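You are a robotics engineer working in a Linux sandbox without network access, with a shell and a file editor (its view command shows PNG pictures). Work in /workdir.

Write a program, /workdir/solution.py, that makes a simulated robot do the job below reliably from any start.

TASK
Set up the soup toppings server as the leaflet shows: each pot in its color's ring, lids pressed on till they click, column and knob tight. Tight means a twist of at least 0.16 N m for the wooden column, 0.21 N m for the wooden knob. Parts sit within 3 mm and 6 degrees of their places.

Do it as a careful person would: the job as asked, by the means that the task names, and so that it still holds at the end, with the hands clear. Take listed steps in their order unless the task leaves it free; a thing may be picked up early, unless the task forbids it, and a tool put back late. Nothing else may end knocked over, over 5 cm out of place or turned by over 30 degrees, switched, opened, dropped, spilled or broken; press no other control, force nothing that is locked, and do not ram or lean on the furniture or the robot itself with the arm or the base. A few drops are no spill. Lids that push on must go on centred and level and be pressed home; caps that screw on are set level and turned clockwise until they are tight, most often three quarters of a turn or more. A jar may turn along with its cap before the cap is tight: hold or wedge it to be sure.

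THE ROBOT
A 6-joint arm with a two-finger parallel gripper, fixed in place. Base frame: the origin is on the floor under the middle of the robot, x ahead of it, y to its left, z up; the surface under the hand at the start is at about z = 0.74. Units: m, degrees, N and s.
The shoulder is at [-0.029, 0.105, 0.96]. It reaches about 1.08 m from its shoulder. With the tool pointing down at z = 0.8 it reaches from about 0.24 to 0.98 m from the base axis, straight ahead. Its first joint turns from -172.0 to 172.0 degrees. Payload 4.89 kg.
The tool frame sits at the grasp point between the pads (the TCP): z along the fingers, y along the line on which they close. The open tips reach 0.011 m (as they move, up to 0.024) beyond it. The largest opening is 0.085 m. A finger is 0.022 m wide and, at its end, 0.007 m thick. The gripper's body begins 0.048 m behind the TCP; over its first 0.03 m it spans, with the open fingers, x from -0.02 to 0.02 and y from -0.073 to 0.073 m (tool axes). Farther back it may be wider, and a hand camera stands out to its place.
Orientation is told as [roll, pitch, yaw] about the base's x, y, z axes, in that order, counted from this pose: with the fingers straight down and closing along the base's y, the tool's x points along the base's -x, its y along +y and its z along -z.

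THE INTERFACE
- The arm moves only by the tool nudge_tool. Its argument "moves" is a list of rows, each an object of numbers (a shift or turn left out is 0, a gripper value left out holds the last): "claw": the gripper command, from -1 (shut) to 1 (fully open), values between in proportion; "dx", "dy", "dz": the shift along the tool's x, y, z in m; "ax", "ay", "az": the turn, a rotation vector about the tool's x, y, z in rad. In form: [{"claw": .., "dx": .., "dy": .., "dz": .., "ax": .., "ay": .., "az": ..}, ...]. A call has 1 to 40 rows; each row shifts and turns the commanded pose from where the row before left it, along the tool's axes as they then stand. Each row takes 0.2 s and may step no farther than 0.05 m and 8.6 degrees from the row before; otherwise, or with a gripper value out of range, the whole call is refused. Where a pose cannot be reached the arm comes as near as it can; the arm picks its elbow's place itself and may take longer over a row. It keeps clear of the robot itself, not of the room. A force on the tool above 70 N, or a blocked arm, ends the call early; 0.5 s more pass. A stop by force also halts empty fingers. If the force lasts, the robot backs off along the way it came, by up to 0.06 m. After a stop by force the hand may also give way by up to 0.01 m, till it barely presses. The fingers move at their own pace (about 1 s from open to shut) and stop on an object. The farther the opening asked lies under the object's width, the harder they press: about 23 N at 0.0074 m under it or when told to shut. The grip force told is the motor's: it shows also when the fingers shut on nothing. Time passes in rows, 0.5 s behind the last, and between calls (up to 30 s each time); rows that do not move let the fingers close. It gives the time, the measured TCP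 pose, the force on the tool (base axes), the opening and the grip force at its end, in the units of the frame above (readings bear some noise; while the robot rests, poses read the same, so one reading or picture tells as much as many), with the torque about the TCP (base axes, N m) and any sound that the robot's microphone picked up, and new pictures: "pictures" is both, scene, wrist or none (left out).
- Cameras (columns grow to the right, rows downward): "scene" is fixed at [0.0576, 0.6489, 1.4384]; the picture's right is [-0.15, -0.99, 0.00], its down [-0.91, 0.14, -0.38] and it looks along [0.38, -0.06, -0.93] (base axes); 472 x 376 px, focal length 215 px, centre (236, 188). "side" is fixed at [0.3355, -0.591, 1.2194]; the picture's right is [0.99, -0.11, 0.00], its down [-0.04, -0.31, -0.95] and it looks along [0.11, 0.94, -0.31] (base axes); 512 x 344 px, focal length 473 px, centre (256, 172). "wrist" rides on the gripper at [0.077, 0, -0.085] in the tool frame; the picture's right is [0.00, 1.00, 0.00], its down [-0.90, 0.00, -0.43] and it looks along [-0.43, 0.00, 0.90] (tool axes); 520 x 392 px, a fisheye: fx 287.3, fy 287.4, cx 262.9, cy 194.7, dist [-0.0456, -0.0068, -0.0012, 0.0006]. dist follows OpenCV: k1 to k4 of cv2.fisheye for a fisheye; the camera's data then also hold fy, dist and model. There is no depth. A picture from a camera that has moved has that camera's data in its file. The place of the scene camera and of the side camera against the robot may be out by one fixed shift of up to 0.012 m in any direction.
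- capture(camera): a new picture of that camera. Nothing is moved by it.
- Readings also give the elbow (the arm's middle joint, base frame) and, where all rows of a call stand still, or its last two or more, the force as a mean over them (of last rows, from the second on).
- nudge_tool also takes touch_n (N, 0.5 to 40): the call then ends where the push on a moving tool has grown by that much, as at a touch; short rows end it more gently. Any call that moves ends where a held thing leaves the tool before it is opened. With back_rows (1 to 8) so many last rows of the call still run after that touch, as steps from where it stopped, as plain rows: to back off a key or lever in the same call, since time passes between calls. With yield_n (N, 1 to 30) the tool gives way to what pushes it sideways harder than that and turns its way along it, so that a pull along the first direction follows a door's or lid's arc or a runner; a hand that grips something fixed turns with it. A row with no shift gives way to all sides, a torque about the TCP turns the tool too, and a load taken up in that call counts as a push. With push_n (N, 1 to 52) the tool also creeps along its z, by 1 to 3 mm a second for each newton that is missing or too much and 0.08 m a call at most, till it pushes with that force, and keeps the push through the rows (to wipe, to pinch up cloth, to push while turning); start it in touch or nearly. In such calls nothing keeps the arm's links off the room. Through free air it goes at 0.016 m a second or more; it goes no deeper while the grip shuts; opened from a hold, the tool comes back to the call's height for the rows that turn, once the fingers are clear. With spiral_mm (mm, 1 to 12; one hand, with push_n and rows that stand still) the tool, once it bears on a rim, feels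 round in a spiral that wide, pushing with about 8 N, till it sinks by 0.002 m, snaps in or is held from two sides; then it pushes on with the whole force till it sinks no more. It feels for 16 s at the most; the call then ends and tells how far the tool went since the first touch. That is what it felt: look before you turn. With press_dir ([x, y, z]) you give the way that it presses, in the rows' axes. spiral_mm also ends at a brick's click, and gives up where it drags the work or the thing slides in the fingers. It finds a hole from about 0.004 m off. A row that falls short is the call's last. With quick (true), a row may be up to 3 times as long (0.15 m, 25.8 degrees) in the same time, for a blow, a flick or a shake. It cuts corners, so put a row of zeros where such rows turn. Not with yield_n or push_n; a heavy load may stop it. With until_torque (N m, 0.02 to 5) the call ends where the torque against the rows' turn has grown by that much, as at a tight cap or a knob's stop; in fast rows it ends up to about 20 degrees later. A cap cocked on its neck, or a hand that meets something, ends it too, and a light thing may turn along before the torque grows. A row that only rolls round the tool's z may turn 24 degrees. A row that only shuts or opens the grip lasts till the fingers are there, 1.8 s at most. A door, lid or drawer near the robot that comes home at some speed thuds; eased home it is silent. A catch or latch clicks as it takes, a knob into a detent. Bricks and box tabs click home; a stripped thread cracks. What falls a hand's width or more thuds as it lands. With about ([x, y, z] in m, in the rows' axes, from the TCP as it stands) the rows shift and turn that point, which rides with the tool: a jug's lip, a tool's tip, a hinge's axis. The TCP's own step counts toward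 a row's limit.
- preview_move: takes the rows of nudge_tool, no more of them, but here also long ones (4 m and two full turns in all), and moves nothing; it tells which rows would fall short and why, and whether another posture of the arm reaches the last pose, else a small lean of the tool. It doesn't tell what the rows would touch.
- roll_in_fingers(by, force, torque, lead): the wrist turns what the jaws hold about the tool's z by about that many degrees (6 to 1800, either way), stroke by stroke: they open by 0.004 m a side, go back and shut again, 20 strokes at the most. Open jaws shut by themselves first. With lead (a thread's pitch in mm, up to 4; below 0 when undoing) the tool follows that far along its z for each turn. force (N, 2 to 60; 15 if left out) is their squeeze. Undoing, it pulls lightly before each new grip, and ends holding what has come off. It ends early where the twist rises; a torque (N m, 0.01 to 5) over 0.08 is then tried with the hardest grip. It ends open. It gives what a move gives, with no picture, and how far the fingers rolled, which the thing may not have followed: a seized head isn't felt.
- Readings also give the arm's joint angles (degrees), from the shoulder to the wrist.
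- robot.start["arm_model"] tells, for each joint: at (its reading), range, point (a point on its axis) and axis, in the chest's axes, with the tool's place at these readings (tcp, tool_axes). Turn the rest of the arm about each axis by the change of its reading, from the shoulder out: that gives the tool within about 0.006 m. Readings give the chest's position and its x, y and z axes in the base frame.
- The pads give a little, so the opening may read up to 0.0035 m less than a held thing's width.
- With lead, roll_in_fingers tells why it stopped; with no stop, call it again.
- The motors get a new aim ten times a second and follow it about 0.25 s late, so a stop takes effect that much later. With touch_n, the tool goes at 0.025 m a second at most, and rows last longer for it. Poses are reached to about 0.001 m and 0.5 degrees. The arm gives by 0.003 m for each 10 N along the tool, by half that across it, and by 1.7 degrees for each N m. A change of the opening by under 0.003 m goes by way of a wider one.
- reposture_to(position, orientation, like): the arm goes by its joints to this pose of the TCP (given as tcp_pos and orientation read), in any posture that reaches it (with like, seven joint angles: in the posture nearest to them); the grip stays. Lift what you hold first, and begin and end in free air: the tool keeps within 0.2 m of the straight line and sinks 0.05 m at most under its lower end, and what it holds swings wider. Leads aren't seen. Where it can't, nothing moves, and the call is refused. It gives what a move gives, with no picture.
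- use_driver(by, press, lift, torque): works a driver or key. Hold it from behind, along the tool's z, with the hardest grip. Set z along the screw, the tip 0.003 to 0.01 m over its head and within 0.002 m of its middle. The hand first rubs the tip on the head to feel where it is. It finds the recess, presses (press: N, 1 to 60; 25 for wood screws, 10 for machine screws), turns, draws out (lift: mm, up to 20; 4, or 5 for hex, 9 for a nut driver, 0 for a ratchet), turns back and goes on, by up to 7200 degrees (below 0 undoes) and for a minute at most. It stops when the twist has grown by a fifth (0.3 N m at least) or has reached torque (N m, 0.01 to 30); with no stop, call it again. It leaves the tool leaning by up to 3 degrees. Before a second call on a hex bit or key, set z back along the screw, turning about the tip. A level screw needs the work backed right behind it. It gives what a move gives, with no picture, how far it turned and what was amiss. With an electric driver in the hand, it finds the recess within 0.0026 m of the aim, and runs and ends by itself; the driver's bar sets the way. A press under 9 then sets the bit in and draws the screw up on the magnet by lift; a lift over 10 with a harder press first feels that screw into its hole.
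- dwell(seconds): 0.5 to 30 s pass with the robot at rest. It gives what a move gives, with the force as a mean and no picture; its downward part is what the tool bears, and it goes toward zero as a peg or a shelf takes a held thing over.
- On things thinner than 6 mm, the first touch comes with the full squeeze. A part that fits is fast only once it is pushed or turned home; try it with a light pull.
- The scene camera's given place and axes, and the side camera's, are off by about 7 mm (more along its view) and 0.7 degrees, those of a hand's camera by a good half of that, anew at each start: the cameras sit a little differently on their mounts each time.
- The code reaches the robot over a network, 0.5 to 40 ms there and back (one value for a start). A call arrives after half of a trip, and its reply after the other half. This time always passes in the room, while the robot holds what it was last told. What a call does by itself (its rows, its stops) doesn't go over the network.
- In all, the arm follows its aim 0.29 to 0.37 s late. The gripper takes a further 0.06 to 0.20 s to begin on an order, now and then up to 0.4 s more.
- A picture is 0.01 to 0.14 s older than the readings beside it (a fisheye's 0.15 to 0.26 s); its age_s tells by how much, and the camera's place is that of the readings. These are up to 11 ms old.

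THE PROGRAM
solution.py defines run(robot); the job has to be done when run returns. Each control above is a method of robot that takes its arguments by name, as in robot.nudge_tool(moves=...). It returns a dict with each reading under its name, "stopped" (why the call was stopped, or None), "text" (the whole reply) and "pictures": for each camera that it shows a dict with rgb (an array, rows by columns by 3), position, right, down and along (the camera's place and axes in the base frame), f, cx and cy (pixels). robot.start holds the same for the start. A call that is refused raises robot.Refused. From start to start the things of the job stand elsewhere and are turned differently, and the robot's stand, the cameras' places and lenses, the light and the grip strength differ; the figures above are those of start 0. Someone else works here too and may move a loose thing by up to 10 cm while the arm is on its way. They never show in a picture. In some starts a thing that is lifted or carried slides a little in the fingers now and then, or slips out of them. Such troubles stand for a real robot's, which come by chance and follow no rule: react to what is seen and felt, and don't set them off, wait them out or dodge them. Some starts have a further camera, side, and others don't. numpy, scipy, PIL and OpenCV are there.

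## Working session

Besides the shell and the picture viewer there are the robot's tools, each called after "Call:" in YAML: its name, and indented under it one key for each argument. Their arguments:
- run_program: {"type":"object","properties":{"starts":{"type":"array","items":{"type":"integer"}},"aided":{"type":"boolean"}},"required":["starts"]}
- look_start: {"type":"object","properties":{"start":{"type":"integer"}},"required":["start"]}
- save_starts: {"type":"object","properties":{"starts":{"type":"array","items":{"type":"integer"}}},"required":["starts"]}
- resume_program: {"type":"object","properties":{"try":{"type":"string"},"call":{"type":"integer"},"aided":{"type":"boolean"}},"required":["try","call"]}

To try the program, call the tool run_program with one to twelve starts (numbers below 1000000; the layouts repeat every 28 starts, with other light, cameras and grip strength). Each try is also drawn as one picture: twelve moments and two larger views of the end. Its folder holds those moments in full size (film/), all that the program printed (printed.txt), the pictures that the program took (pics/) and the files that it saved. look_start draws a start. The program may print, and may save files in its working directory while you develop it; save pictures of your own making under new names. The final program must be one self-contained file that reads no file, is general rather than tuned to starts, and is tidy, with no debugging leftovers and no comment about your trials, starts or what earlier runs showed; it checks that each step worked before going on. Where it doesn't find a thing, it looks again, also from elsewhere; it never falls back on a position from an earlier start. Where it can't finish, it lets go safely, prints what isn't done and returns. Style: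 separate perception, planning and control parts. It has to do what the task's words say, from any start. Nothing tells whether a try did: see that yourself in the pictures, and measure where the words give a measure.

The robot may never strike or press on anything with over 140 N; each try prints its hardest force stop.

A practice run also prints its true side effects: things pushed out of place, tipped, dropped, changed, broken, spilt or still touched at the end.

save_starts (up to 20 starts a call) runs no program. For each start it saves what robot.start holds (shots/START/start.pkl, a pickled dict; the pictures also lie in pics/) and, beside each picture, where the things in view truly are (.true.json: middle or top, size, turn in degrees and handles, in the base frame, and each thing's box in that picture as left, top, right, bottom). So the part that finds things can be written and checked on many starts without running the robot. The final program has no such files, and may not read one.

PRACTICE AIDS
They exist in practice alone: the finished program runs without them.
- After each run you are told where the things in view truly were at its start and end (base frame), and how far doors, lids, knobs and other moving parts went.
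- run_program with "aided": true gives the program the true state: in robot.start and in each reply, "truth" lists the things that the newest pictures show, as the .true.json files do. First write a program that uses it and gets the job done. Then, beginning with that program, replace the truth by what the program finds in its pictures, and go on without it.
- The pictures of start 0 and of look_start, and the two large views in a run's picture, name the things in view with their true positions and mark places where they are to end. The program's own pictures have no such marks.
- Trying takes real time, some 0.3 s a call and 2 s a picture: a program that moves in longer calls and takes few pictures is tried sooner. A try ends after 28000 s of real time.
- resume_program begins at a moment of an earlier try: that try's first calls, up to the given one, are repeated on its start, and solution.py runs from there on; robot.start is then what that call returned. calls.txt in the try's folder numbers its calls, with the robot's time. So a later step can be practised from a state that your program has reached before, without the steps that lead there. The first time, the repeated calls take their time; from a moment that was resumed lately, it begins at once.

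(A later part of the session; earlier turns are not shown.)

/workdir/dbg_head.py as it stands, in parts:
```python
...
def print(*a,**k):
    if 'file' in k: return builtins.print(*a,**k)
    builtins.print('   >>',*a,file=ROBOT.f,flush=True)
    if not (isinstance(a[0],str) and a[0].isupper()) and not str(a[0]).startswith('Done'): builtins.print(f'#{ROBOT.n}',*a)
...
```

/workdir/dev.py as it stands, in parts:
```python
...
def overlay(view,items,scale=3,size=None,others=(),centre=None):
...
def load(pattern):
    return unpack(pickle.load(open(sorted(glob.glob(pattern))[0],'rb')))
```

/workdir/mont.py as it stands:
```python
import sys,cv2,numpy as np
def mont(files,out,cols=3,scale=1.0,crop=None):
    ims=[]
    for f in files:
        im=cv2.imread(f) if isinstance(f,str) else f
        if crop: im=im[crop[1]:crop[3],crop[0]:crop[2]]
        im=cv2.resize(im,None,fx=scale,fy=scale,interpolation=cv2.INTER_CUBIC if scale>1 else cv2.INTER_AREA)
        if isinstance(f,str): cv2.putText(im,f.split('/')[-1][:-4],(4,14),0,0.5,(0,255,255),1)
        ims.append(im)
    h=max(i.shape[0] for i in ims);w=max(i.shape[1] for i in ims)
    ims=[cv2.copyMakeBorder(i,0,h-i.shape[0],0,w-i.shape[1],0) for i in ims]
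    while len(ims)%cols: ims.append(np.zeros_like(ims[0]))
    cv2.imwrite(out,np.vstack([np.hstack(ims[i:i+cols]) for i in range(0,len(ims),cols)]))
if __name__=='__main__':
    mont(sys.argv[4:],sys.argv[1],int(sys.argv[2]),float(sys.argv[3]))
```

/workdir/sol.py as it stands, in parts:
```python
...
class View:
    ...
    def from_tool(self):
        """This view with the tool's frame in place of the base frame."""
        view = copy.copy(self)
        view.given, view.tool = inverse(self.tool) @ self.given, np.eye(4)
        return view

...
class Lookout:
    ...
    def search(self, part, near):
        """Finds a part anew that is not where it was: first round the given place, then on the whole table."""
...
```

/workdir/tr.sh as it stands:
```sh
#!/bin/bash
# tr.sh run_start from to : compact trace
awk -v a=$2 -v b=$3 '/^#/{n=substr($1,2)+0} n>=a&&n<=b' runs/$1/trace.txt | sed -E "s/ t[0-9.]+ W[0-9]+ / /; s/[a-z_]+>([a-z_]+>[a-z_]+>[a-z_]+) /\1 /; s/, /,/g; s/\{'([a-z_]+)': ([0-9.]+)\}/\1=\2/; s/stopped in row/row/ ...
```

Call:
run_program:
  starts: [2,21,13,14,17,18,20,22,23,24,25,26]

```text
start 2: the program ran to its end; ended at 1533 s after 562 calls; force stops 0; side effects: server dish on the floor; picture: runs/017_start2/film.png
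truly, at the start (base frame, m): marble server middle [0.509, 0.487, 0.765], turned -144.0 degrees; cheese pot middle [0.169, 0.859, 0.764], turned 53.0 degrees; chives pot middle [0.121, 0.465, 0.764], turned 111.0 degrees; bacon pot middle [0.26, 0.711, 0.772], turned -72.0 degrees; croutons pot middle [0.088, 0.734, 0.764], turned 75.0 degrees; carrot pot middle [0.27, 0.334, 0.764], turned -73.0 degrees; onion pot middle [0.297, 0.58, 0.772], turned 19.0 degrees; topping spoon middle [0.29, 0.792, 0.806], turned -45.0 degrees; topping spoon middle [0.35, 0.732, 0.806], turned -45.0 degrees; topping spoon middle [0.41, 0.672, 0.806], turned -45.0 degrees; cracker dish middle [0.355, 0.253, 0.751], turned 21.0 degrees; pot lid middle [0.662, 0.211, 0.754], turned 143.0 degrees; pot lid middle [0.894, 0.379, 0.746], turned 99.0 degrees; pot lid middle [0.842, 0.11, 0.746], turned 153.0 degrees; pot lid middle [0.606, 0.116, 0.751], turned -165.0 degrees; pot lid middle [0.638, -0.001, 0.746], turned 106.0 degrees
truly, at the end (base frame, m): marble server middle [0.406, 0.366, 0.765], turned 54.0 degrees; cheese pot middle [0.45, 0.425, 0.786], turned 72.0 degrees; chives pot middle [0.381, 0.438, 0.793], turned 79.0 degrees; bacon pot middle [0.333, 0.374, 0.786], turned 57.0 degrees; croutons pot middle [0.407, 0.389, 0.797], turned -129.0 degrees; carrot pot middle [0.435, 0.3, 0.786], turned 59.0 degrees; onion pot middle [0.478, 0.357, 0.786], turned 50.0 degrees; topping spoon middle [0.29, 0.792, 0.806], turned -45.0 degrees; topping spoon middle [0.35, 0.732, 0.806], turned -45.0 degrees; topping spoon middle [0.41, 0.672, 0.806], turned -45.0 degrees; cracker dish middle [0.06, -0.416, 0.02], turned -101.0 degrees; pot lid middle [0.478, 0.357, 0.808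], turned 16.0 degrees; pot lid middle [0.407, 0.382, 0.776], turned 13.0 degrees; pot lid middle [0.4, 0.446, 0.8], turned -43.0 degrees; pot lid middle [0.435, 0.3, 0.808], turned 96.0 degrees; pot lid middle [0.333, 0.374, 0.808], turned -7.0 degrees
#280 The lid slipped out of the fingers; looking for it.
#561 Stopped: the column does not go into its place. Not done: the column, the dish, the knob, the spoons in their sockets.
#562 The hand could not be taken clear: the part slipped out of the fingers.
calls 562 pics 101 cpu 183 wall 2740

start 21: the program ran to its end; ended at 1899 s after 1213 calls; force stops 0; side effects: none; picture: runs/017_start21/film.png
truly, at the start (base frame, m): marble server middle [0.582, 0.516, 0.765], turned -43.0 degrees; cheese pot middle [0.568, 0.824, 0.764], turned 73.0 degrees; chives pot middle [0.31, 0.846, 0.764], turned 35.0 degrees; bacon pot middle [0.372, 0.683, 0.772], turned -118.0 degrees; croutons pot middle [0.4, 0.445, 0.764], turned -107.0 degrees; carrot pot middle [0.52, 0.924, 0.764], turned 44.0 degrees; onion pot middle [0.307, 0.421, 0.764], turned -129.0 degrees; topping spoon middle [0.396, 0.827, 0.806], turned -45.0 degrees; topping spoon middle [0.456, 0.767, 0.806], turned -45.0 degrees; topping spoon middle [0.516, 0.707, 0.806], turned -45.0 degrees; cracker dish middle [0.767, 0.384, 0.759], turned -21.0 degrees; pot lid middle [0.464, 0.384, 0.746], turned -47.0 degrees; pot lid middle [0.709, 0.223, 0.754], turned 30.0 degrees; pot lid middle [0.774, 0.131, 0.754], turned -158.0 degrees; pot lid middle [0.611, 0.275, 0.751], turned 87.0 degrees; pot lid middle [0.951, 0.189, 0.746], turned -152.0 degrees
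truly, at the end (base frame, m): marble server middle [0.582, 0.516, 0.765], turned -44.0 degrees; cheese pot middle [0.634, 0.467, 0.786], turned -47.0 degrees; chives pot middle [0.652, 0.538, 0.786], turned -45.0 degrees; bacon pot middle [0.599, 0.587, 0.786], turned -44.0 degrees; croutons pot middle [0.529, 0.566, 0.786], turned -43.0 degrees; carrot pot middle [0.512, 0.495, 0.786], turned -46.0 degrees; onion pot middle [0.566, 0.446, 0.786], turned -46.0 degrees; topping spoon middle [0.65, 0.588, 0.82], turned -46.0 degrees; topping spoon middle [0.299, 0.428, 0.798], turned -29.0 degrees; topping spoon middle [0.516, 0.707, 0.806], turned -45.0 degrees; cracker dish middle [0.583, 0.516, 0.878], turned -8.0 degrees; pot lid middle [0.512, 0.495, 0.808], turned -30.0 degrees; pot lid middle [0.652, 0.538, 0.808], turned 46.0 degrees; pot lid middle [0.599, 0.587, 0.808], turned -120.0 degrees; pot lid middle [0.566, 0.446, 0.808], turned 92.0 degrees; pot lid middle [0.634, 0.467, 0.808], turned -127.0 degrees
#184 The yellow pot is not where it was; looking for it.
#1198 Stopped: the spoon does not go into its place. Not done: the spoons in their sockets.
calls 1213 pics 142 cpu 216 wall 2931

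start 13: the program ran to its end; ended at 1250 s after 710 calls; force stops 0; side effects: none; picture: runs/017_start13/film.png
truly, at the start (base frame, m): marble server middle [0.437, 0.407, 0.765], turned -151.0 degrees; cheese pot middle [0.367, 0.88, 0.764], turned 126.0 degrees; chives pot middle [0.161, 0.495, 0.764], turned -161.0 degrees; bacon pot middle [0.044, 0.606, 0.764], turned 88.0 degrees; croutons pot middle [0.603, 0.525, 0.764], turned 55.0 degrees; carrot pot middle [0.34, 0.607, 0.772], turned 85.0 degrees; onion pot middle [0.159, 0.677, 0.772], turned -101.0 degrees; topping spoon middle [0.29, 0.792, 0.806], turned -45.0 degrees; topping spoon middle [0.35, 0.732, 0.806], turned -45.0 degrees; topping spoon middle [0.41, 0.672, 0.806], turned -45.0 degrees; cracker dish middle [0.833, 0.422, 0.751], turned 37.0 degrees; pot lid middle [0.536, 0.095, 0.746], turned 142.0 degrees; pot lid middle [0.561, 0.202, 0.754], turned 143.0 degrees; pot lid middle [0.946, 0.224, 0.746], turned -106.0 degrees; pot lid middle [0.651, 0.261, 0.754], turned 134.0 degrees; pot lid middle [0.853, 0.14, 0.746], turned 30.0 degrees
truly, at the end (base frame, m): marble server middle [0.437, 0.407, 0.765], turned -151.0 degrees; cheese pot middle [0.374, 0.371, 0.786], turned -151.0 degrees; chives pot middle [0.436, 0.334, 0.786], turned -151.0 degrees; bacon pot middle [0.499, 0.369, 0.786], turned -151.0 degrees; croutons pot middle [0.501, 0.442, 0.786], turned -151.0 degrees; carrot pot middle [0.437, 0.479, 0.786], turned -150.0 degrees; onion pot middle [0.374, 0.444, 0.786], turned -149.0 degrees; topping spoon middle [0.487, 0.491, 0.82], turned -148.0 degrees; topping spoon middle [0.339, 0.408, 0.82], turned -147.0 degrees; topping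 spoon middle [0.485, 0.322, 0.82], turned -147.0 degrees; cracker dish middle [0.436, 0.406, 0.878], turned 26.0 degrees; pot lid middle [0.437, 0.479, 0.808], turned -168.0 degrees; pot lid middle [0.501, 0.442, 0.808], turned 171.0 degrees; pot lid middle [0.374, 0.371, 0.808], turned -77.0 degrees; pot lid middle [0.374, 0.444, 0.808], turned 154.0 degrees; pot lid middle [0.499, 0.369, 0.808], turned 8.0 degrees
calls 710 pics 118 cpu 204 wall 2065

start 14: the program ran to its end; ended at 921 s after 461 calls; force stops 0; side effects: none; picture: runs/017_start14/film.png
truly, at the start (base frame, m): marble server middle [0.453, 0.505, 0.765], turned -47.0 degrees; cheese pot middle [0.199, 0.765, 0.772], turned -148.0 degrees; chives pot middle [0.069, 0.531, 0.764], turned -147.0 degrees; bacon pot middle [0.263, 0.461, 0.764], turned 113.0 degrees; croutons pot middle [0.306, 0.717, 0.772], turned -7.0 degrees; carrot pot middle [0.046, 0.734, 0.764], turned 58.0 degrees; onion pot middle [0.274, 0.578, 0.772], turned 148.0 degrees; topping spoon middle [0.28, 0.846, 0.806], turned -45.0 degrees; topping spoon middle [0.341, 0.786, 0.806], turned -45.0 degrees; topping spoon middle [0.401, 0.726, 0.806], turned -45.0 degrees; cracker dish middle [0.804, 0.431, 0.751], turned 142.0 degrees; pot lid middle [0.525, 0.274, 0.754], turned -45.0 degrees; pot lid middle [0.764, 0.189, 0.752], turned 43.0 degrees; pot lid middle [0.576, 0.366, 0.754], turned 49.0 degrees; pot lid middle [0.817, 0.283, 0.754], turned 4.0 degrees; pot lid middle [0.607, 0.223, 0.754], turned -128.0 degrees
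truly, at the end (base frame, m): marble server middle [0.369, 0.396, 0.765], turned 150.0 degrees; cheese pot middle [0.306, 0.433, 0.786], turned -147.0 degrees; chives pot middle [0.306, 0.359, 0.786], turned 148.0 degrees; bacon pot middle [0.374, 0.327, 0.793], turned 134.0 degrees; croutons pot middle [0.434, 0.36, 0.792], turned 141.0 degrees; carrot pot middle [0.434, 0.444, 0.794], turned 161.0 degrees; onion pot middle [0.369, 0.469, 0.786], turned 148.0 degrees; topping spoon middle [0.28, 0.846, 0.806], turned -45.0 degrees; topping spoon middle [0.341, 0.786, 0.806], turned -45.0 degrees; topping spoon middle [0.401, 0.726, 0.806], turned -45.0 degrees; cracker dish middle [0.804, 0.431, 0.751], turned 142.0 degrees; pot lid middle [0.44, 0.363, 0.813], turned 168.0 degrees; pot lid middle [0.306, 0.359, 0.808], turned -68.0 degrees; pot lid middle [0.306, 0.433, 0.808], turned -95.0 degrees; pot lid middle [0.39, 0.34, 0.8], turned -116.0 degrees; pot lid middle [0.369, 0.469, 0.808], turned 80.0 degrees
#450 Stopped: the server is not to be seen. Not done: the column, the dish, the knob, the spoons in their sockets.
calls 461 pics 98 cpu 185 wall 1609

start 17: the program ran to its end; ended at 1065 s after 537 calls; force stops 0; side effects: none; picture: runs/017_start17/film.png
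truly, at the start (base frame, m): marble server middle [0.377, 0.543, 0.765], turned -45.0 degrees; cheese pot middle [0.084, 0.788, 0.772], turned 144.0 degrees; chives pot middle [-0.072, 0.718, 0.764], turned -103.0 degrees; bacon pot middle [0.063, 0.589, 0.764], turned -154.0 degrees; croutons pot middle [0.258, 0.656, 0.77], turned 109.0 degrees; carrot pot middle [0.107, 0.882, 0.772], turned -95.0 degrees; onion pot middle [0.055, 0.699, 0.772], turned 62.0 degrees; topping spoon middle [0.184, 0.898, 0.806], turned -45.0 degrees; topping spoon middle [0.244, 0.838, 0.806], turned -45.0 degrees; topping spoon middle [0.304, 0.778, 0.806], turned -45.0 degrees; cracker dish middle [0.711, 0.485, 0.751], turned 110.0 degrees; pot lid middle [0.518, 0.318, 0.754], turned 112.0 degrees; pot lid middle [0.292, 0.345, 0.746], turned -122.0 degrees; pot lid middle [0.617, 0.181, 0.752], turned -120.0 degrees; pot lid middle [0.333, 0.16, 0.746], turned -177.0 degrees; pot lid middle [0.417, 0.235, 0.746], turned 162.0 degrees
truly, at the end (base frame, m): marble server middle [0.378, 0.543, 0.765], turned -45.0 degrees; cheese pot middle [0.431, 0.492, 0.786], turned -44.0 degrees; chives pot middle [0.448, 0.563, 0.786], turned -44.0 degrees; bacon pot middle [0.396, 0.615, 0.786], turned -44.0 degrees; croutons pot middle [0.326, 0.595, 0.786], turned -46.0 degrees; carrot pot middle [0.306, 0.523, 0.786], turned -44.0 degrees; onion pot middle [0.359, 0.472, 0.786], turned -46.0 degrees; topping spoon middle [0.184, 0.898, 0.806], turned -45.0 degrees; topping spoon middle [0.244, 0.838, 0.806], turned -45.0 degrees; topping spoon middle [0.304, 0.778, 0.806], turned -45.0 degrees; cracker dish middle [0.711, 0.485, 0.751], turned 110.0 degrees; pot lid middle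 [0.518, 0.318, 0.754], turned 112.0 degrees; pot lid middle [0.306, 0.523, 0.808], turned -107.0 degrees; pot lid middle [0.328, 0.596, 0.816], turned 93.0 degrees; pot lid middle [0.333, 0.16, 0.746], turned -177.0 degrees; pot lid middle [0.396, 0.615, 0.808], turned -162.0 degrees
#257 The lid slipped out of the fingers; looking for it.
#385 A lid was pressed hard but no click was heard.
#390 The lid does not sit right; taking it again.
#419 A lid was pressed hard but no click was heard.
#424 The lid does not sit right; taking it again.
#463 A lid was pressed hard but no click was heard.
#468 The lid does not sit right; taking it again.
#497 A lid was pressed hard but no click was heard.
#502 The lid does not sit right; taking it again.
#531 A lid was pressed hard but no click was heard.
#536 The lid does not sit right; taking it again.
#536 Stopped: the lid does not stay in its place. Not done: the lids on the pots, the column, the dish, the knob, the spoons in their sockets.
calls 537 pics 101 cpu 211 wall 1653

start 18: the program ran to its end; ended at 919 s after 491 calls; force stops 0; side effects: none; picture: runs/017_start18/film.png
truly, at the start (base frame, m): marble server middle [0.41, 0.547, 0.765], turned -43.0 degrees; cheese pot middle [0.243, 0.624, 0.772], turned -137.0 degrees; chives pot middle [0.366, 0.839, 0.764], turned 142.0 degrees; bacon pot middle [0.063, 0.569, 0.764], turned -35.0 degrees; croutons pot middle [0.41, 0.95, 0.764], turned 157.0 degrees; carrot pot middle [0.153, 0.656, 0.772], turned -54.0 degrees; onion pot middle [0.168, 0.43, 0.764], turned -71.0 degrees; topping spoon middle [0.219, 0.863, 0.806], turned -45.0 degrees; topping spoon middle [0.279, 0.803, 0.806], turned -45.0 degrees; topping spoon middle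 [0.339, 0.742, 0.806], turned -45.0 degrees; cracker dish middle [0.657, 0.433, 0.759], turned 55.0 degrees; pot lid middle [0.34, 0.333, 0.746], turned -21.0 degrees; pot lid middle [0.709, 0.117, 0.746], turned -155.0 degrees; pot lid middle [0.581, 0.149, 0.751], turned 37.0 degrees; pot lid middle [0.784, 0.181, 0.746], turned -76.0 degrees; pot lid middle [0.609, 0.334, 0.754], turned -42.0 degrees
truly, at the end (base frame, m): marble server middle [0.407, 0.545, 0.765], turned -44.0 degrees; cheese pot middle [0.459, 0.494, 0.786], turned -44.0 degrees; chives pot middle [0.476, 0.565, 0.786], turned -44.0 degrees; bacon pot middle [0.423, 0.616, 0.786], turned -41.0 degrees; croutons pot middle [0.355, 0.596, 0.786], turned -44.0 degrees; carrot pot middle [0.337, 0.525, 0.786], turned -45.0 degrees; onion pot middle [0.388, 0.474, 0.786], turned -44.0 degrees; topping spoon middle [0.219, 0.863, 0.806], turned -45.0 degrees; topping spoon middle [0.279, 0.803, 0.806], turned -45.0 degrees; topping spoon middle [0.339, 0.742, 0.806], turned -45.0 degrees; cracker dish middle [0.657, 0.433, 0.759], turned 55.0 degrees; pot lid middle [0.388, 0.474, 0.808], turned -15.0 degrees; pot lid middle [0.476, 0.565, 0.808], turned -149.0 degrees; pot lid middle [0.355, 0.596, 0.808], turned 43.0 degrees; pot lid middle [0.337, 0.525, 0.808], turned -29.0 degrees; pot lid middle [0.459, 0.494, 0.808], turned -26.0 degrees
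#477 Stopped: the column does not go into its place. Not done: the column, the dish, the knob, the spoons in their sockets.
calls 491 pics 103 cpu 185 wall 1511

start 20: the program ran to its end; ended at 1451 s after 836 calls; force stops 0; side effects: none; picture: runs/017_start20/film.png
truly, at the start (base frame, m): marble server middle [0.455, 0.363, 0.765], turned 53.0 degrees; cheese pot middle [0.229, 0.422, 0.764], turned -79.0 degrees; chives pot middle [0.135, 0.62, 0.772], turned 19.0 degrees; bacon pot middle [0.341, 0.528, 0.772], turned 124.0 degrees; croutons pot middle [0.373, 0.878, 0.764], turned 149.0 degrees; carrot pot middle [0.265, 0.653, 0.772], turned 19.0 degrees; onion pot middle [0.201, 0.566, 0.772], turned 105.0 degrees; topping spoon middle [0.325, 0.757, 0.806], turned -45.0 degrees; topping spoon middle [0.385, 0.697, 0.806], turned -45.0 degrees; topping spoon middle [0.445, 0.636, 0.806], turned -45.0 degrees; cracker dish middle [0.752, 0.364, 0.759], turned 47.0 degrees; pot lid middle [0.652, 0.251, 0.754], turned 42.0 degrees; pot lid middle [0.67, 0.121, 0.754], turned -104.0 degrees; pot lid middle [0.731, 0.028, 0.751], turned 14.0 degrees; pot lid middle [0.726, 0.203, 0.754], turned -125.0 degrees; pot lid middle [0.534, 0.001, 0.746], turned -125.0 degrees
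truly, at the end (base frame, m): marble server middle [0.454, 0.363, 0.765], turned 53.0 degrees; cheese pot middle [0.499, 0.421, 0.786], turned 51.0 degrees; chives pot middle [0.426, 0.431, 0.786], turned 51.0 degrees; bacon pot middle [0.382, 0.373, 0.786], turned 53.0 degrees; croutons pot middle [0.41, 0.305, 0.786], turned 54.0 degrees; carrot pot middle [0.482, 0.295, 0.786], turned 52.0 degrees; onion pot middle [0.527, 0.353, 0.786], turned 52.0 degrees; topping spoon middle [0.545, 0.401, 0.82], turned 52.0 degrees; topping spoon middle [0.442, 0.266, 0.82], turned 46.0 degrees; topping spoon middle [0.377, 0.422, 0.82], turned 56.0 degrees; cracker dish middle [0.455, 0.362, 0.878], turned 44.0 degrees; pot lid middle [0.41, 0.305, 0.808], turned 55.0 degrees; pot lid middle [0.382, 0.373, 0.808], turned -71.0 degrees; pot lid middle [0.527, 0.353, 0.808], turned 28.0 degrees; pot lid middle [0.426, 0.431, 0.808], turned -93.0 degrees; pot lid middle [0.499, 0.421, 0.808], turned -83.0 degrees
calls 836 pics 133 cpu 206 wall 2431

start 22: the program ran to its end; ended at 1002 s after 458 calls; force stops 0; side effects: none; picture: runs/017_start22/film.png
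truly, at the start (base frame, m): marble server middle [0.367, 0.508, 0.765], turned -42.0 degrees; cheese pot middle [0.041, 0.602, 0.764], turned -162.0 degrees; chives pot middle [0.117, 0.951, 0.764], turned -119.0 degrees; bacon pot middle [0.043, 0.836, 0.764], turned -62.0 degrees; croutons pot middle [0.133, 0.484, 0.764], turned -154.0 degrees; carrot pot middle [0.334, 0.906, 0.764], turned 97.0 degrees; onion pot middle [0.216, 0.738, 0.772], turned -1.0 degrees; topping spoon middle [0.219, 0.863, 0.806], turned -45.0 degrees; topping spoon middle [0.279, 0.803, 0.806], turned -45.0 degrees; topping spoon middle [0.339, 0.742, 0.806], turned -45.0 degrees; cracker dish middle [0.621, 0.417, 0.759], turned 49.0 degrees; pot lid middle [0.747, 0.184, 0.75], turned -155.0 degrees; pot lid middle [0.363, 0.265, 0.746], turned -113.0 degrees; pot lid middle [0.829, 0.332, 0.75], turned -150.0 degrees; pot lid middle [0.642, 0.147, 0.754], turned 102.0 degrees; pot lid middle [0.422, 0.151, 0.746], turned -166.0 degrees
truly, at the end (base frame, m): marble server middle [0.102, 0.574, 0.77], turned -144.0 degrees; cheese pot middle [0.042, 0.531, 0.787], turned -144.0 degrees; chives pot middle [0.108, 0.501, 0.789], turned -142.0 degrees; bacon pot middle [0.167, 0.542, 0.792], turned -144.0 degrees; croutons pot middle [0.16, 0.615, 0.795], turned -144.0 degrees; carrot pot middle [0.094, 0.645, 0.794], turned -142.0 degrees; onion pot middle [0.035, 0.604, 0.79], turned -146.0 degrees; topping spoon middle [0.219, 0.863, 0.806], turned -45.0 degrees; topping spoon middle [0.279, 0.803, 0.806], turned -45.0 degrees; topping spoon middle [0.34, 0.743, 0.806], turned -45.0 degrees; cracker dish middle [0.621, 0.417, 0.759], turned 49.0 degrees; pot lid middle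 [0.093, 0.645, 0.815], turned 92.0 degrees; pot lid middle [0.159, 0.614, 0.817], turned -167.0 degrees; pot lid middle [0.166, 0.541, 0.814], turned -153.0 degrees; pot lid middle [0.041, 0.53, 0.809], turned 39.0 degrees; pot lid middle [0.034, 0.603, 0.812], turned 131.0 degrees
#151 The blue pot is not where it was; looking for it.
#450 Stopped: the server is not to be seen. Not done: the column, the dish, the knob, the spoons in their sockets.
calls 458 pics 105 cpu 174 wall 1773

start 23: the program ran to its end; ended at 1062 s after 550 calls; force stops 0; side effects: none; picture: runs/017_start23/film.png
truly, at the start (base frame, m): marble server middle [0.331, 0.454, 0.765], turned 37.0 degrees; cheese pot middle [0.173, 0.697, 0.772], turned -45.0 degrees; chives pot middle [0.079, 0.874, 0.764], turned -70.0 degrees; bacon pot middle [0.073, 0.55, 0.764], turned 21.0 degrees; croutons pot middle [0.167, 0.592, 0.772], turned 0.0 degrees; carrot pot middle [0.178, 0.927, 0.764], turned -90.0 degrees; onion pot middle [-0.008, 0.718, 0.769], turned -96.0 degrees; topping spoon middle [0.184, 0.827, 0.806], turned -45.0 degrees; topping spoon middle [0.244, 0.767, 0.806], turned -45.0 degrees; topping spoon middle [0.304, 0.707, 0.806], turned -45.0 degrees; cracker dish middle [0.591, 0.41, 0.759], turned 32.0 degrees; pot lid middle [0.381, 0.205, 0.746], turned 168.0 degrees; pot lid middle [0.793, 0.468, 0.746], turned 177.0 degrees; pot lid middle [0.564, 0.256, 0.754], turned -134.0 degrees; pot lid middle [0.478, 0.335, 0.754], turned 161.0 degrees; pot lid middle [0.665, 0.188, 0.754], turned 128.0 degrees
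truly, at the end (base frame, m): marble server middle [0.328, 0.452, 0.765], turned 38.0 degrees; cheese pot middle [0.385, 0.497, 0.786], turned 40.0 degrees; chives pot middle [0.318, 0.523, 0.786], turned 40.0 degrees; bacon pot middle [0.261, 0.478, 0.786], turned 36.0 degrees; croutons pot middle [0.271, 0.408, 0.786], turned 35.0 degrees; carrot pot middle [0.338, 0.381, 0.786], turned 37.0 degrees; onion pot middle [0.395, 0.425, 0.786], turned 35.0 degrees; topping spoon middle [0.184, 0.827, 0.806], turned -45.0 degrees; topping spoon middle [0.244, 0.767, 0.806], turned -45.0 degrees; topping spoon middle [0.304, 0.707, 0.806], turned -45.0 degrees; cracker dish middle [0.591, 0.41, 0.759], turned 32.0 degrees; pot lid middle [0.261, 0.478, 0.808], turned -155.0 degrees; pot lid middle [0.395, 0.425, 0.808], turned -175.0 degrees; pot lid middle [0.385, 0.497, 0.808], turned -106.0 degrees; pot lid middle [0.271, 0.408, 0.808], turned 160.0 degrees; pot lid middle [0.338, 0.381, 0.808], turned 166.0 degrees
#481 The column slipped out of the fingers; looking for it.
#549 Stopped: the column cannot be gripped where it is. Not done: the column, the dish, the knob, the spoons in their sockets.
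calls 550 pics 119 cpu 200 wall 1748

start 24: the program did not end by itself; ended at 616 s after 309 calls; force stops 0; side effects: pot lid is still touched; picture: runs/017_start24/film.png
truly, at the start (base frame, m): marble server middle [0.516, 0.417, 0.765], turned -45.0 degrees; cheese pot middle [0.296, 0.605, 0.772], turned 77.0 degrees; chives pot middle [0.446, 0.718, 0.768], turned 1.0 degrees; bacon pot middle [0.138, 0.529, 0.764], turned -22.0 degrees; croutons pot middle [0.243, 0.708, 0.772], turned 156.0 degrees; carrot pot middle [0.124, 0.738, 0.764], turned 67.0 degrees; onion pot middle [0.288, 0.499, 0.772], turned 25.0 degrees; topping spoon middle [0.325, 0.757, 0.806], turned -45.0 degrees; topping spoon middle [0.385, 0.696, 0.806], turned -45.0 degrees; topping spoon middle [0.445, 0.636, 0.806], turned -45.0 degrees; cracker dish middle [0.688, -0.026, 0.751], turned -47.0 degrees; pot lid middle [0.296, 0.352, 0.746], turned 146.0 degrees; pot lid middle [0.639, 0.068, 0.75], turned -105.0 degrees; pot lid middle [0.443, 0.217, 0.746], turned -136.0 degrees; pot lid middle [0.714, 0.132, 0.754], turned 67.0 degrees; pot lid middle [0.841, 0.36, 0.746], turned -32.0 degrees
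truly, at the end (base frame, m): marble server middle [0.516, 0.417, 0.765], turned -45.0 degrees; cheese pot middle [0.567, 0.366, 0.786], turned -46.0 degrees; chives pot middle [0.586, 0.436, 0.786], turned -47.0 degrees; bacon pot middle [0.536, 0.488, 0.786], turned -47.0 degrees; croutons pot middle [0.465, 0.468, 0.786], turned -43.0 degrees; carrot pot middle [0.446, 0.397, 0.786], turned -45.0 degrees; onion pot middle [0.498, 0.346, 0.786], turned -47.0 degrees; topping spoon middle [0.325, 0.757, 0.806], turned -45.0 degrees; topping spoon middle [0.385, 0.696, 0.806], turned -45.0 degrees; topping spoon middle [0.445, 0.636, 0.806], turned -45.0 degrees; cracker dish middle [0.688, -0.026, 0.751], turned -47.0 degrees; pot lid middle [0.465, 0.468, 0.808], turned 141.0 degrees; pot lid middle [0.57, 0.366, 0.84], turned -100.0 degrees; pot lid middle [0.498, 0.346, 0.808], turned -121.0 degrees; pot lid middle [0.536, 0.488, 0.808], turned 122.0 degrees; pot lid middle [0.446, 0.397, 0.808], turned -17.0 degrees

start 25: the program ran to its end; ended at 1348 s after 755 calls; force stops 0; side effects: none; picture: runs/017_start25/film.png
truly, at the start (base frame, m): marble server middle [0.46, 0.427, 0.765], turned -48.0 degrees; cheese pot middle [0.173, 0.685, 0.772], turned -4.0 degrees; chives pot middle [0.296, 0.309, 0.764], turned -32.0 degrees; bacon pot middle [0.093, 0.57, 0.77], turned 86.0 degrees; croutons pot middle [0.254, 0.486, 0.772], turned 82.0 degrees; carrot pot middle [0.139, 0.455, 0.764], turned -73.0 degrees; onion pot middle [0.148, 0.803, 0.764], turned -40.0 degrees; topping spoon middle [0.255, 0.757, 0.806], turned -45.0 degrees; topping spoon middle [0.315, 0.696, 0.806], turned -45.0 degrees; topping spoon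 middle [0.375, 0.636, 0.806], turned -45.0 degrees; cracker dish middle [0.391, 0.211, 0.751], turned 132.0 degrees; pot lid middle [0.525, 0.204, 0.754], turned -45.0 degrees; pot lid middle [0.698, 0.122, 0.754], turned 154.0 degrees; pot lid middle [0.578, 0.019, 0.746], turned -74.0 degrees; pot lid middle [0.641, 0.223, 0.754], turned 124.0 degrees; pot lid middle [0.433, 0.038, 0.746], turned -145.0 degrees
truly, at the end (base frame, m): marble server middle [0.46, 0.427, 0.765], turned -48.0 degrees; cheese pot middle [0.508, 0.372, 0.786], turned -48.0 degrees; chives pot middle [0.53, 0.443, 0.786], turned -47.0 degrees; bacon pot middle [0.483, 0.496, 0.786], turned -49.0 degrees; croutons pot middle [0.41, 0.48, 0.786], turned -46.0 degrees; carrot pot middle [0.388, 0.41, 0.786], turned -47.0 degrees; onion pot middle [0.437, 0.356, 0.786], turned -49.0 degrees; topping spoon middle [0.367, 0.457, 0.82], turned -52.0 degrees; topping spoon middle [0.532, 0.493, 0.82], turned -45.0 degrees; topping spoon middle [0.48, 0.331, 0.82], turned -48.0 degrees; cracker dish middle [0.459, 0.427, 0.878], turned 133.0 degrees; pot lid middle [0.41, 0.48, 0.808], turned -1.0 degrees; pot lid middle [0.388, 0.41, 0.808], turned -164.0 degrees; pot lid middle [0.483, 0.496, 0.808], turned -22.0 degrees; pot lid middle [0.508, 0.372, 0.808], turned 77.0 degrees; pot lid middle [0.53, 0.443, 0.808], turned -102.0 degrees
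#256 The lid is not where it was; looking for it.
calls 755 pics 125 cpu 216 wall 2131

start 26: the program ran to its end; ended at 1863 s after 1144 calls; force stops 0; side effects: none; picture: runs/017_start26/film.png
truly, at the start (base frame, m): marble server middle [0.544, 0.543, 0.765], turned 132.0 degrees; cheese pot middle [0.322, 0.564, 0.772], turned -88.0 degrees; chives pot middle [0.393, 0.913, 0.764], turned -165.0 degrees; bacon pot middle [0.381, 0.349, 0.764], turned 13.0 degrees; croutons pot middle [0.375, 0.636, 0.772], turned -45.0 degrees; carrot pot middle [0.16, 0.787, 0.764], turned 74.0 degrees; onion pot middle [0.224, 0.491, 0.764], turned 94.0 degrees; topping spoon middle [0.325, 0.827, 0.806], turned -45.0 degrees; topping spoon middle [0.385, 0.767, 0.806], turned -45.0 degrees; topping spoon middle [0.445, 0.707, 0.806], turned -45.0 degrees; cracker dish middle [0.839, 0.401, 0.755], turned -133.0 degrees; pot lid middle [0.6, 0.311, 0.754], turned -14.0 degrees; pot lid middle [0.449, 0.268, 0.746], turned 88.0 degrees; pot lid middle [0.54, 0.186, 0.746], turned 68.0 degrees; pot lid middle [0.916, 0.245, 0.75], turned 171.0 degrees; pot lid middle [0.713, 0.267, 0.754], turned -45.0 degrees
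truly, at the end (base frame, m): marble server middle [0.544, 0.543, 0.765], turned 131.0 degrees; cheese pot middle [0.496, 0.598, 0.786], turned 130.0 degrees; chives pot middle [0.472, 0.53, 0.786], turned 131.0 degrees; bacon pot middle [0.521, 0.473, 0.786], turned 130.0 degrees; croutons pot middle [0.591, 0.488, 0.786], turned 131.0 degrees; carrot pot middle [0.616, 0.557, 0.786], turned 132.0 degrees; onion pot middle [0.567, 0.612, 0.786], turned 131.0 degrees; topping spoon middle [0.525, 0.639, 0.82], turned 136.0 degrees; topping spoon middle [0.637, 0.512, 0.82], turned 135.0 degrees; topping spoon middle [0.47, 0.478, 0.82], turned 129.0 degrees; cracker dish middle [0.543, 0.542, 0.878], turned -114.0 degrees; pot lid middle [0.521, 0.473, 0.808], turned 7.0 degrees; pot lid middle [0.591, 0.488, 0.808], turned 89.0 degrees; pot lid middle [0.496, 0.598, 0.808], turned 89.0 degrees; pot lid middle [0.567, 0.612, 0.808], turned -156.0 degrees; pot lid middle [0.472, 0.53, 0.808], turned -34.0 degrees
calls 1144 pics 150 cpu 214 wall 2867
```

```bash
cd /workdir; n=$(grep -n "EXAMINE column" runs/017_start22/trace.txt | head -1 | cut -d: -f1); tail -n +$n runs/017_start22/trace.txt | grep -v "settle>slide" | sed -E "s/ t[0-9.]+ W[0-9]+ / /; s/, /,/g; s/\{'([a-z_]+)': ([0-9.]+)\}/\1=\2/; s/stopped in row/row/; s/[a-z_]+>([a-z_]+>[a-z_]+>[a-z_]+) /\1 /" | cut -c1-260 | head -40; tail -3 runs/017_start24/trace.txt | cut -c1-200; ls runs/017_start24 | grep -v pkl; cat runs/017_start24/printed.txt | tail
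```

```text
   >> EXAMINE column [0.7163 0.3276 0.7479] [ 0.2 -0.2 -0. ] t0 m0.72
   >> GRIP column cost 0.1 pitch 0 open 0.038 turn 80
#372 grasp>travel>move r2  [0.7167,0.3276,0.9176] [-0.1,-0.2,170.1] F[-0.4,1.0,-0.4] T[-0.02,0.02,0.0] w0.0378   
#373 take>grasp>move r14 touch_n=3 [0.7179,0.3275,0.8527] [0.0,0.2,170.1] F[-0.7,0.2,0.7] T[-0.01,-0.01,0.0] w0.0378   
#374 grasp>settle>move r2 touch_n=4 [0.7164,0.3262,0.8474] [0.0,0.2,169.7] F[-0.4,0.5,-0.7] T[-0.01,-0.03,0.01] w0.0378   
#377 take>grasp>set_opening r1  [0.7166,0.3275,0.8485] [0.0,0.2,169.6] F[-0.07,-0.13,0.01] T[-0.04,0.0,-0.02] w0.0247   
#378 take>lift>move r4  [0.7164,0.3278,0.8838] [0.0,0.2,169.6] F[-0.1,-0.1,0.1] T[0.01,-0.03,0.01] w0.0247   
#379 look_from>travel>move r13  [0.3669,0.5074,0.9373] [-0.1,-0.3,-151.8] F[0.3,0.2,-1.0] T[0.03,0.03,-0.01] w0.0247   
#380 look_from>travel>move r3  [0.3677,0.5077,0.8974] [0.2,0.1,-151.8] F[-0.1,0.5,-0.3] T[-0.02,0.02,-0.03] w0.0247   
#381 hover>look_from>view r1  [0.3676,0.5077,0.8974] [0.2,0.1,-151.8] F[0.11,0.07,-0.53] T[-0.02,-0.04,-0.03] w0.0247 PIC  
   >> HOLD column [ 1.7  0.5 -6.8] 3.8 m0.55
   >> SERVER [ 0.4  0.2 -0. ] 0.0 0.59
#382 aim_at>settle>move r5 touch_n=5 [0.3606,0.5057,0.8741] [0.1,3.1,-151.9] F[0.8,-0.2,1.0] T[-0.01,-0.05,0.02] w0.0247  row 5: touch 
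#383 set_in>insert>force r0 seconds=0.8 [0.3606,0.5058,0.8741] [0.1,3.0,-151.9] F[0.11,0.44,0.42] T[0.0,0.02,-0.03] w0.0247   
#384 insert>sink>slide r11 touch_n=3.0 [0.3606,0.5057,0.8741] [0.1,3.0,-151.9] F[1.1,0.3,0.7] T[0.0,-0.03,-0.01] w0.0247  row 3: touch 
#385 install>set_in>insert r3 {'push_n': 8,'spiral_mm': 3} [0.3646,0.5075,0.8661] [-0.1,3.8,-151.8] F[-0.63,-0.12,6.53] T[0.03,0.01,0.03] w0.0247  row 3: it sank and bears again,or is held from two sides 
#386 aim_at>settle>move r2 touch_n=5 [0.3645,0.5074,0.8661] [-0.1,4.0,-151.8] F[0.5,0.3,-0.4] T[0.08,-0.09,0.0] w0.0247  row 2: touch 
#387 set_in>insert>force r0 seconds=0.8 [0.3645,0.5074,0.8661] [-0.1,4.0,-151.8] F[0.4,0.33,-0.25] T[0.05,-0.13,0.0] w0.0247   
#388 insert>sink>slide r7 touch_n=3.0 [0.3646,0.5074,0.8661] [-0.1,4.0,-151.8] F[0.0,0.2,-0.9] T[0.05,-0.13,0.02] w0.0247  row 3: touch 
#389 install>set_in>insert r3 {'push_n': 8,'spiral_mm': 3} [0.3646,0.5076,0.8657] [0.1,3.6,-153.4] F[-0.82,0.96,6.61] T[0.07,-0.12,-0.03] w0.0247  row 3: it sank and bears again,or is held from two sides 
#390 aim_at>settle>move r2 touch_n=5 [0.3642,0.5074,0.8657] [0.1,3.9,-153.2] F[-0.1,0.8,-0.7] T[0.05,-0.16,0.0] w0.0247  row 2: touch 
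#391 set_in>insert>force r0 seconds=0.8 [0.3642,0.5074,0.8657] [0.1,3.8,-153.2] F[-0.61,-0.05,0.19] T[0.03,-0.08,0.0] w0.0247   
#392 insert>sink>slide r7 touch_n=3.0 [0.3642,0.5074,0.8657] [0.1,3.8,-153.2] F[0.0,0.2,0.8] T[0.0,-0.02,0.01] w0.0247  row 3: touch 
#393 install>set_in>insert r3 {'push_n': 8,'spiral_mm': 3} [0.3643,0.5074,0.8656] [-0.1,3.3,-154.7] F[-1.19,1.32,6.66] T[-0.02,0.03,-0.01] w0.0247  row 3: it sank and bears again,or is held from two sides 
#394 aim_at>settle>move r2 touch_n=5 [0.3642,0.5074,0.8656] [0.0,3.6,-154.0] F[1.7,1.4,0.0] T[0.13,-0.19,0.01] w0.0247  row 2: touch 
#395 set_in>insert>force r0 seconds=0.8 [0.3642,0.5074,0.8656] [0.0,3.5,-154.1] F[0.86,0.43,-0.21] T[-0.01,-0.02,-0.01] w0.0247   
#396 insert>sink>slide r7 touch_n=3.0 [0.3642,0.5074,0.8656] [0.0,3.5,-154.1] F[-0.7,1.0,-0.1] T[-0.02,0.01,0.0] w0.0247  row 3: touch 
#397 install>set_in>insert r3 {'push_n': 8,'spiral_mm': 3} [0.3643,0.5073,0.8647] [0.2,3.3,-154.6] F[-0.55,0.94,6.19] T[0.05,-0.05,0.01] w0.0247   
#398 aim_at>settle>move r2 touch_n=5 [0.3642,0.5072,0.8647] [0.2,3.7,-154.0] F[1.4,-0.4,0.0] T[0.08,-0.12,0.02] w0.0247  row 2: touch 
#399 set_in>insert>force r0 seconds=0.8 [0.3643,0.5072,0.8647] [0.2,3.6,-154.1] F[0.72,-0.59,0.31] T[0.06,-0.08,0.04] w0.0247   
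#400 insert>sink>slide r7 touch_n=3.0 [0.3643,0.5071,0.8647] [0.2,3.6,-154.1] F[1.4,-0.3,0.4] T[0.06,-0.05,0.03] w0.0247  row 3: touch 
#401 install>set_in>insert r3 {'push_n': 8,'spiral_mm': 3} [0.3645,0.5071,0.8645] [-0.1,3.2,-154.6] F[-0.35,-1.47,7.28] T[0.14,-0.04,0.01] w0.0247  row 3: it sank and bears again,or is held from two sides 
#402 aim_at>settle>move r2 touch_n=5 [0.364,0.5068,0.8645] [0.0,3.5,-154.2] F[-0.9,-0.5,-0.3] T[0.06,-0.1,0.04] w0.0247  row 2: touch 
#403 set_in>insert>force r0 seconds=0.8 [0.3641,0.5068,0.8645] [0.0,3.5,-154.3] F[-0.95,-0.42,-0.09] T[-0.01,-0.08,0.01] w0.0247   
#404 insert>sink>slide r7 touch_n=3.0 [0.364,0.5068,0.8645] [-0.1,3.5,-154.3] F[-0.2,0.1,0.3] T[-0.03,-0.1,0.04] w0.0247  row 3: touch 
#405 install>set_in>insert r3 {'push_n': 8,'spiral_mm': 3} [0.3637,0.5069,0.864] [0.1,3.5,-155.4] F[-0.54,1.2,6.73] T[-0.08,-0.22,0.01] w0.0247  row 3: it sank and bears again,or is held from two sides 
#406 aim_at>settle>move r2 touch_n=5 [0.3636,0.5069,0.864] [0.1,3.5,-154.7] F[1.2,-0.1,0.9] T[0.01,-0.03,0.03] w0.0247  row 2: touch 
#407 set_in>insert>force r0 seconds=0.8 [0.3636,0.5069,0.864] [0.1,3.5,-154.8] F[0.58,0.19,0.05] T[-0.02,0.01,0.02] w0.0247   
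#408 insert>sink>slide r6 touch_n=3.0 [0.3637,0.5069,0.864] [0.1,3.5,-154.8] F[0.8,0.1,0.6] T[-0.02,0.02,-0.02] w0.0247  row 3: touch 
#409 install>set_in>insert r3 {'push_n': 8,'spiral_mm': 3} [0.3637,0.5067,0.8639] [-0.2,3.6,-155.3] F[-0.2,-0.9,7.25] T[-0.04,-0.02,0.01] w0.0247  row 3: it sank and bears again,or is held from two sides 
#307 t612.7 W1094 hover>look_from>travel>move r3  [0.6372, 0.066, 0.8555] [-3.1, -9.2, 60.2] F[-0.1, -0.3, 0.2] T[0.02, 0.01, -0.01] w0.0564   
#308 t615.3 W1099 hover>look_from>travel>move r10  [0.5701, 0.3666, 0.8552] [0.2, -0.4, 64.7] F[-0.4, 0.4, 0.0] T[-0.01, 0.02, 0.03] w0.0564   
#309 t616.2 W1102 set_in>hover>look_from>view r1  [0.5702, 0.3663, 0.8552] [0.1, -0.3, 64.7] F[-0.15, 0.04, 0.09] T[0.03, 0.0, -0.03] w0.0564 PIC  
calls.txt
film
film.png
pics
printed.txt
solution.py
trace.txt
```

```bash
cd /workdir && ./tr.sh 017_start22 425 452 170 | grep -v "force sec\|settle" | head -24; for s in 2 14 18 22 23 21 13 20 25 26; do echo == $s; grep ">> \(HOLD \(column\|knob\|dish\)\|TIGHT\)" runs/017_start$s/trace.txt | sed 's/ *>> //' | tr '\n' ';' | sed 's/  */ /g'; echo; done; dmesg 2>/dev/null | tail -3; cat /sys/fs/cgroup/memory.events /sys/fs/cgroup/memory.peak 2>/dev/null
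```

```text
#425 set_in>insert>slide [0.3636,0.5067,0.8625] [0.0,4.1,-158.0] F[1.0,0.6,0.2] T[-0.02,-0.03,0.03] w0.0245 
#426 insert>sink>slide touch_n=3.0 [0.3636,0.5067,0.8625] [0.0,4.2,-158.0] F[-0.8,0.7,1.1] T[-0.07,0.01,0.06] w0.0245 row 3: touch 
#428 set_in>insert>slide [0.3636,0.5067,0.8625] [0.0,4.1,-158.0] F[-0.4,-0.4,-0.5] T[-0.03,-0.04,0.03] w0.0245 
#429 insert>sink>slide touch_n=3.0 [0.3636,0.5066,0.8625] [0.0,4.1,-158.0] F[0.0,-0.2,0.1] T[-0.01,0.0,0.03] w0.0245 row 3: touch 
#431 set_in>insert>slide [0.3636,0.5067,0.8625] [0.0,4.1,-158.0] F[1.2,0.3,-0.3] T[-0.03,-0.04,0.01] w0.0245 
#432 insert>sink>slide touch_n=3.0 [0.3635,0.5067,0.8625] [0.0,4.2,-158.0] F[-0.4,-1.2,0.9] T[-0.09,-0.05,0.04] w0.0245 row 3: touch 
#434 set_in>insert>slide [0.3635,0.5067,0.8625] [0.0,4.2,-158.0] F[0.6,-1.1,-2.9] T[-0.02,-0.03,-0.03] w0.0245 
#435 insert>sink>slide touch_n=3.0 [0.3636,0.5067,0.8625] [0.0,4.1,-158.0] F[-0.1,0.3,0.0] T[-0.03,-0.03,0.01] w0.0245 row 3: touch 
#436 install>set_in [0.3631,0.5065,0.8869] [0.0,4.0,-158.0] F[-0.3,-0.5,-23.8] T[-0.02,0.05,-0.02] w0.0245 
#437 look_from>travel [0.3599,0.5049,0.89] [0.0,3.8,-152.0] F[0.7,0.1,-23.7] T[-0.04,0.02,0.04] w0.0245 
#438 hover>look_from>view [0.3599,0.505,0.8902] [0.0,3.9,-152.0] F[-0.05,-0.05,-23.97] T[-0.01,0.05,0.0] w0.0245 PIC 
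 >> HOLD column [-1.2 0. -0.5] 0.0 m0.54
 >> SERVER [-0.2 -0.3 0. ] -1.92 0.12
#439 look_from>travel [0.3184,0.4286,1.06] [-0.3,0.2,58.9] F[-0.2,-0.4,-23.5] T[-0.07,0.04,-0.03] w0.024 
#440 spot_server>look_from>view [0.3183,0.4287,1.0601] [-0.3,0.2,58.9] F[0.08,0.24,-23.98] T[-0.09,0.07,-0.01] w0.024 PIC 
#441 look_from>travel [0.3815,0.5305,1.0611] [0.1,-0.1,58.9] F[-0.3,-0.2,-24.4] T[-0.07,0.03,-0.01] w0.024 
#442 spot_server>look_from>view [0.3815,0.5305,1.0612] [0.1,-0.1,58.9] F[0.05,-0.04,-23.88] T[-0.06,0.0,-0.02] w0.024 PIC 
#443 look_from>travel [0.4968,0.2414,1.0602] [0.0,0.0,28.8] F[-0.2,0.3,-24.0] T[0.02,0.05,-0.01] w0.024 
#444 spot_server>look_from>view [0.4967,0.2415,1.0603] [0.0,-0.1,28.8] F[0.1,0.12,-24.03] T[-0.02,0.05,0.01] w0.024 PIC 
#445 look_from>travel [0.069,0.4992,1.0599] [-0.1,0.2,88.7] F[-0.2,1.0,-24.5] T[-0.08,0.0,0.0] w0.024 
#446 spot_server>look_from>view [0.0692,0.4991,1.06] [-0.1,0.2,88.7] F[-0.14,-0.2,-23.84] T[0.0,-0.03,0.0] w0.024 PIC 
#447 look_from>travel [-0.1802,0.4381,1.0602] [0.0,-0.1,119.1] F[0.1,0.2,-23.2] T[-0.03,-0.01,0.04] w0.024 
#448 spot_server>look_from>view [-0.1802,0.4381,1.0602] [0.0,-0.1,119.1] F[-0.06,0.31,-23.85] T[-0.03,-0.06,-0.03] w0.024 PIC 
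#449 look_from>travel [-0.1256,0.4048,1.0601] [0.2,-0.2,113.2] F[-0.6,-0.2,-23.4] T[-0.04,0.0,-0.01] w0.024 
== 2
HOLD column [ 2.6 -0.2 -6.7] 3.3 m0.65;HOLD column [-0.7 0. 0.6] 0.0 m0.61;HOLD column [ 1.3 0.2 -18.2] 1.1 m0.71;HOLD column [ 0.2 0.2 -4.2] 0.1 m0.72;
== 14
HOLD column [ 1.9 0.3 -3.6] 1.2 m0.60;HOLD column [-0.2 0. 0.5] 0.0 m0.58;HOLD column [0.1 0. 0.4] 0.0 m0.64;
== 18
HOLD column [ 1. 0.4 -3.1] 1.0 m0.57;HOLD column [ 0.3 0. -0. ] 0.0 m0.59;HOLD column [0.1 0. 0.1] 0.0 m0.56;HOLD column [0.3 0. 0.1] 0.0 m0.59;HOLD column [0.1 0. 0.3] 0.0 m0.71;
== 22
HOLD column [ 1.7 0.5 -6.8] 3.8 m0.55;HOLD column [-1.2 0. -0.5] 0.0 m0.54;HOLD column [-1.1 0. 0.7] 0.0 m0.61;
== 23
HOLD column [ 1.2 0. -4.7] 2.6 m0.46;
== 21
HOLD column [ 1.2 0.8 -2.9] 1.1 m0.48;TIGHT column 0.229 0.025;HOLD dish [-0.2 0. 0.6] 0.0 m0.74;HOLD knob [-0.4 0. 0.8] 0.0 m0.64;HOLD knob [-0.2 0. 0.3] 0.0 m0.57;TIGHT knob 0.248 0.01;
== 13
HOLD column [ 0.8 0. -1. ] 0.0 m0.50;TIGHT column 0.235 -0.005;HOLD dish [-0.2 0. 0.4] 0.0 m0.72;HOLD knob [-0.2 0. 0.4] 0.0 m0.59;TIGHT knob 0.318 -0.01;
== 20
HOLD column [ 2.2 0.8 -3.3] 1.1 m0.57;TIGHT column 0.23 0.01;HOLD dish [-0.1 0. 0. ] 0.0 m0.45;HOLD knob [-0.4 0. 0.1] 0.0 m0.66;TIGHT knob 0.273 -0.005;
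== 25
HOLD column [ 0.9 0. -0.9] 0.0 m0.48;TIGHT column 0.222 0.0;HOLD dish [0. 0. 1.1] 0.0 m0.73;HOLD knob [-0.2 0. 0. ] 0.0 m0.56;TIGHT knob 0.241 -0.005;
== 26
HOLD column [ 1. 0. -0.7] 0.0 m0.42;TIGHT column 0.249 -0.015;HOLD dish [-0.2 0. 1.5] 0.0 m0.61;HOLD knob [-0.1 0. 0.3] 0.0 m0.54;TIGHT knob 0.2 0.0;TIGHT knob 0.246 -0.01;
```

```bash
cd /workdir && python3 - <<'E'
import re,glob,numpy as np
for kind in ('pot','lid'):
    R=[]
    for f in sorted(glob.glob('runs/017*/trace.txt')):
        for l in open(f):
            m=re.search(r'HOLD (?:\w+ )?'+kind+r' \[(.*)\] (\S+) m(\S+)',l)
            if m:
                v=[float(x) for x in m[1].split()]; R.append(v+[float(m[2]),float(m[3])])
                if np.linalg.norm(v)>1.7: print(f[9:16],l.strip())
    R=np.array(R); print(kind,len(R),np.median(R,0),R[:,4].min())
E
grep -h "left the tool" runs/017*/trace.txt | cut -c1-330
python3 - <<'E'
from dev import *
ims=[]
for s in (2,14,22,23):
    for f in sorted(glob.glob(f'runs/017_start{s}/d*_hold.pkl')):
        part,hold,v=load(f)
        if part.kind=='column':
            ims.append(overlay(v.from_tool(),[(part.body,hold)],1.6,400)); break
cv2.imwrite('v/a.png',np.hstack(ims))
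E
```

```text
start24 >> HOLD purple pot [0.3 0.2 5.3] 0.6 m0.58
start26 >> HOLD green pot [5.3 0.6 1.6] 5.7 m0.49
pot 73 [-0.1   0.    0.1   0.    0.59] 0.48
start17 >> HOLD lid [-2.3  0.1  3.8] 5.5 m0.39
start17 >> HOLD lid [-1.2 -0.2  4.1] 0.3 m0.45
start20 >> HOLD lid [-0.8  0.3 -4.6] 1.4 m0.63
lid 72 [-0.2   0.    0.2   0.    0.52] 0.39
#257 t555.3 W977 hover>look_from>travel>move r16  [0.4948, 0.355, 0.8562] [3.2, 6.2, -18.4] F[0.4, 0.6, 0.0] T[-0.01, -0.03, -0.02] w0.0001  stopped in row 9: the held thing left the tool 
#384 t737.7 W1233 set_in>press_home>withdraw>move r5  [0.3245, 0.5956, 0.8539] [-0.2, -0.1, -54.6] F[-0.5, -0.8, -0.4] T[0.03, -0.01, 0.02] w0.043  stopped in row 4: the held thing left the tool 
#462 t893.1 W1425 set_in>press_home>withdraw>move r5  [0.3253, 0.5931, 0.8496] [0.1, 0.2, -84.5] F[0.3, 0.7, -0.1] T[-0.06, 0.02, 0.02] w0.0516  stopped in row 4: the held thing left the tool 
#280 t592.5 W1044 hover>look_from>travel>move r11  [0.7288, 0.1538, 0.8573] [0.7, -0.4, -45.4] F[-0.8, 0.1, 1.4] T[-0.05, -0.04, -0.01] w0.0  stopped in row 8: the held thing left the tool 
#562 t1533.5 W2740 hover>look_from>travel>move r12  [0.6426, 0.0017, 0.9193] [0.0, 2.2, 34.0] F[0.0, 0.4, 0.4] T[0.0, 0.0, 0.0] w0.0  stopped in row 12: the held thing left the tool thud
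```

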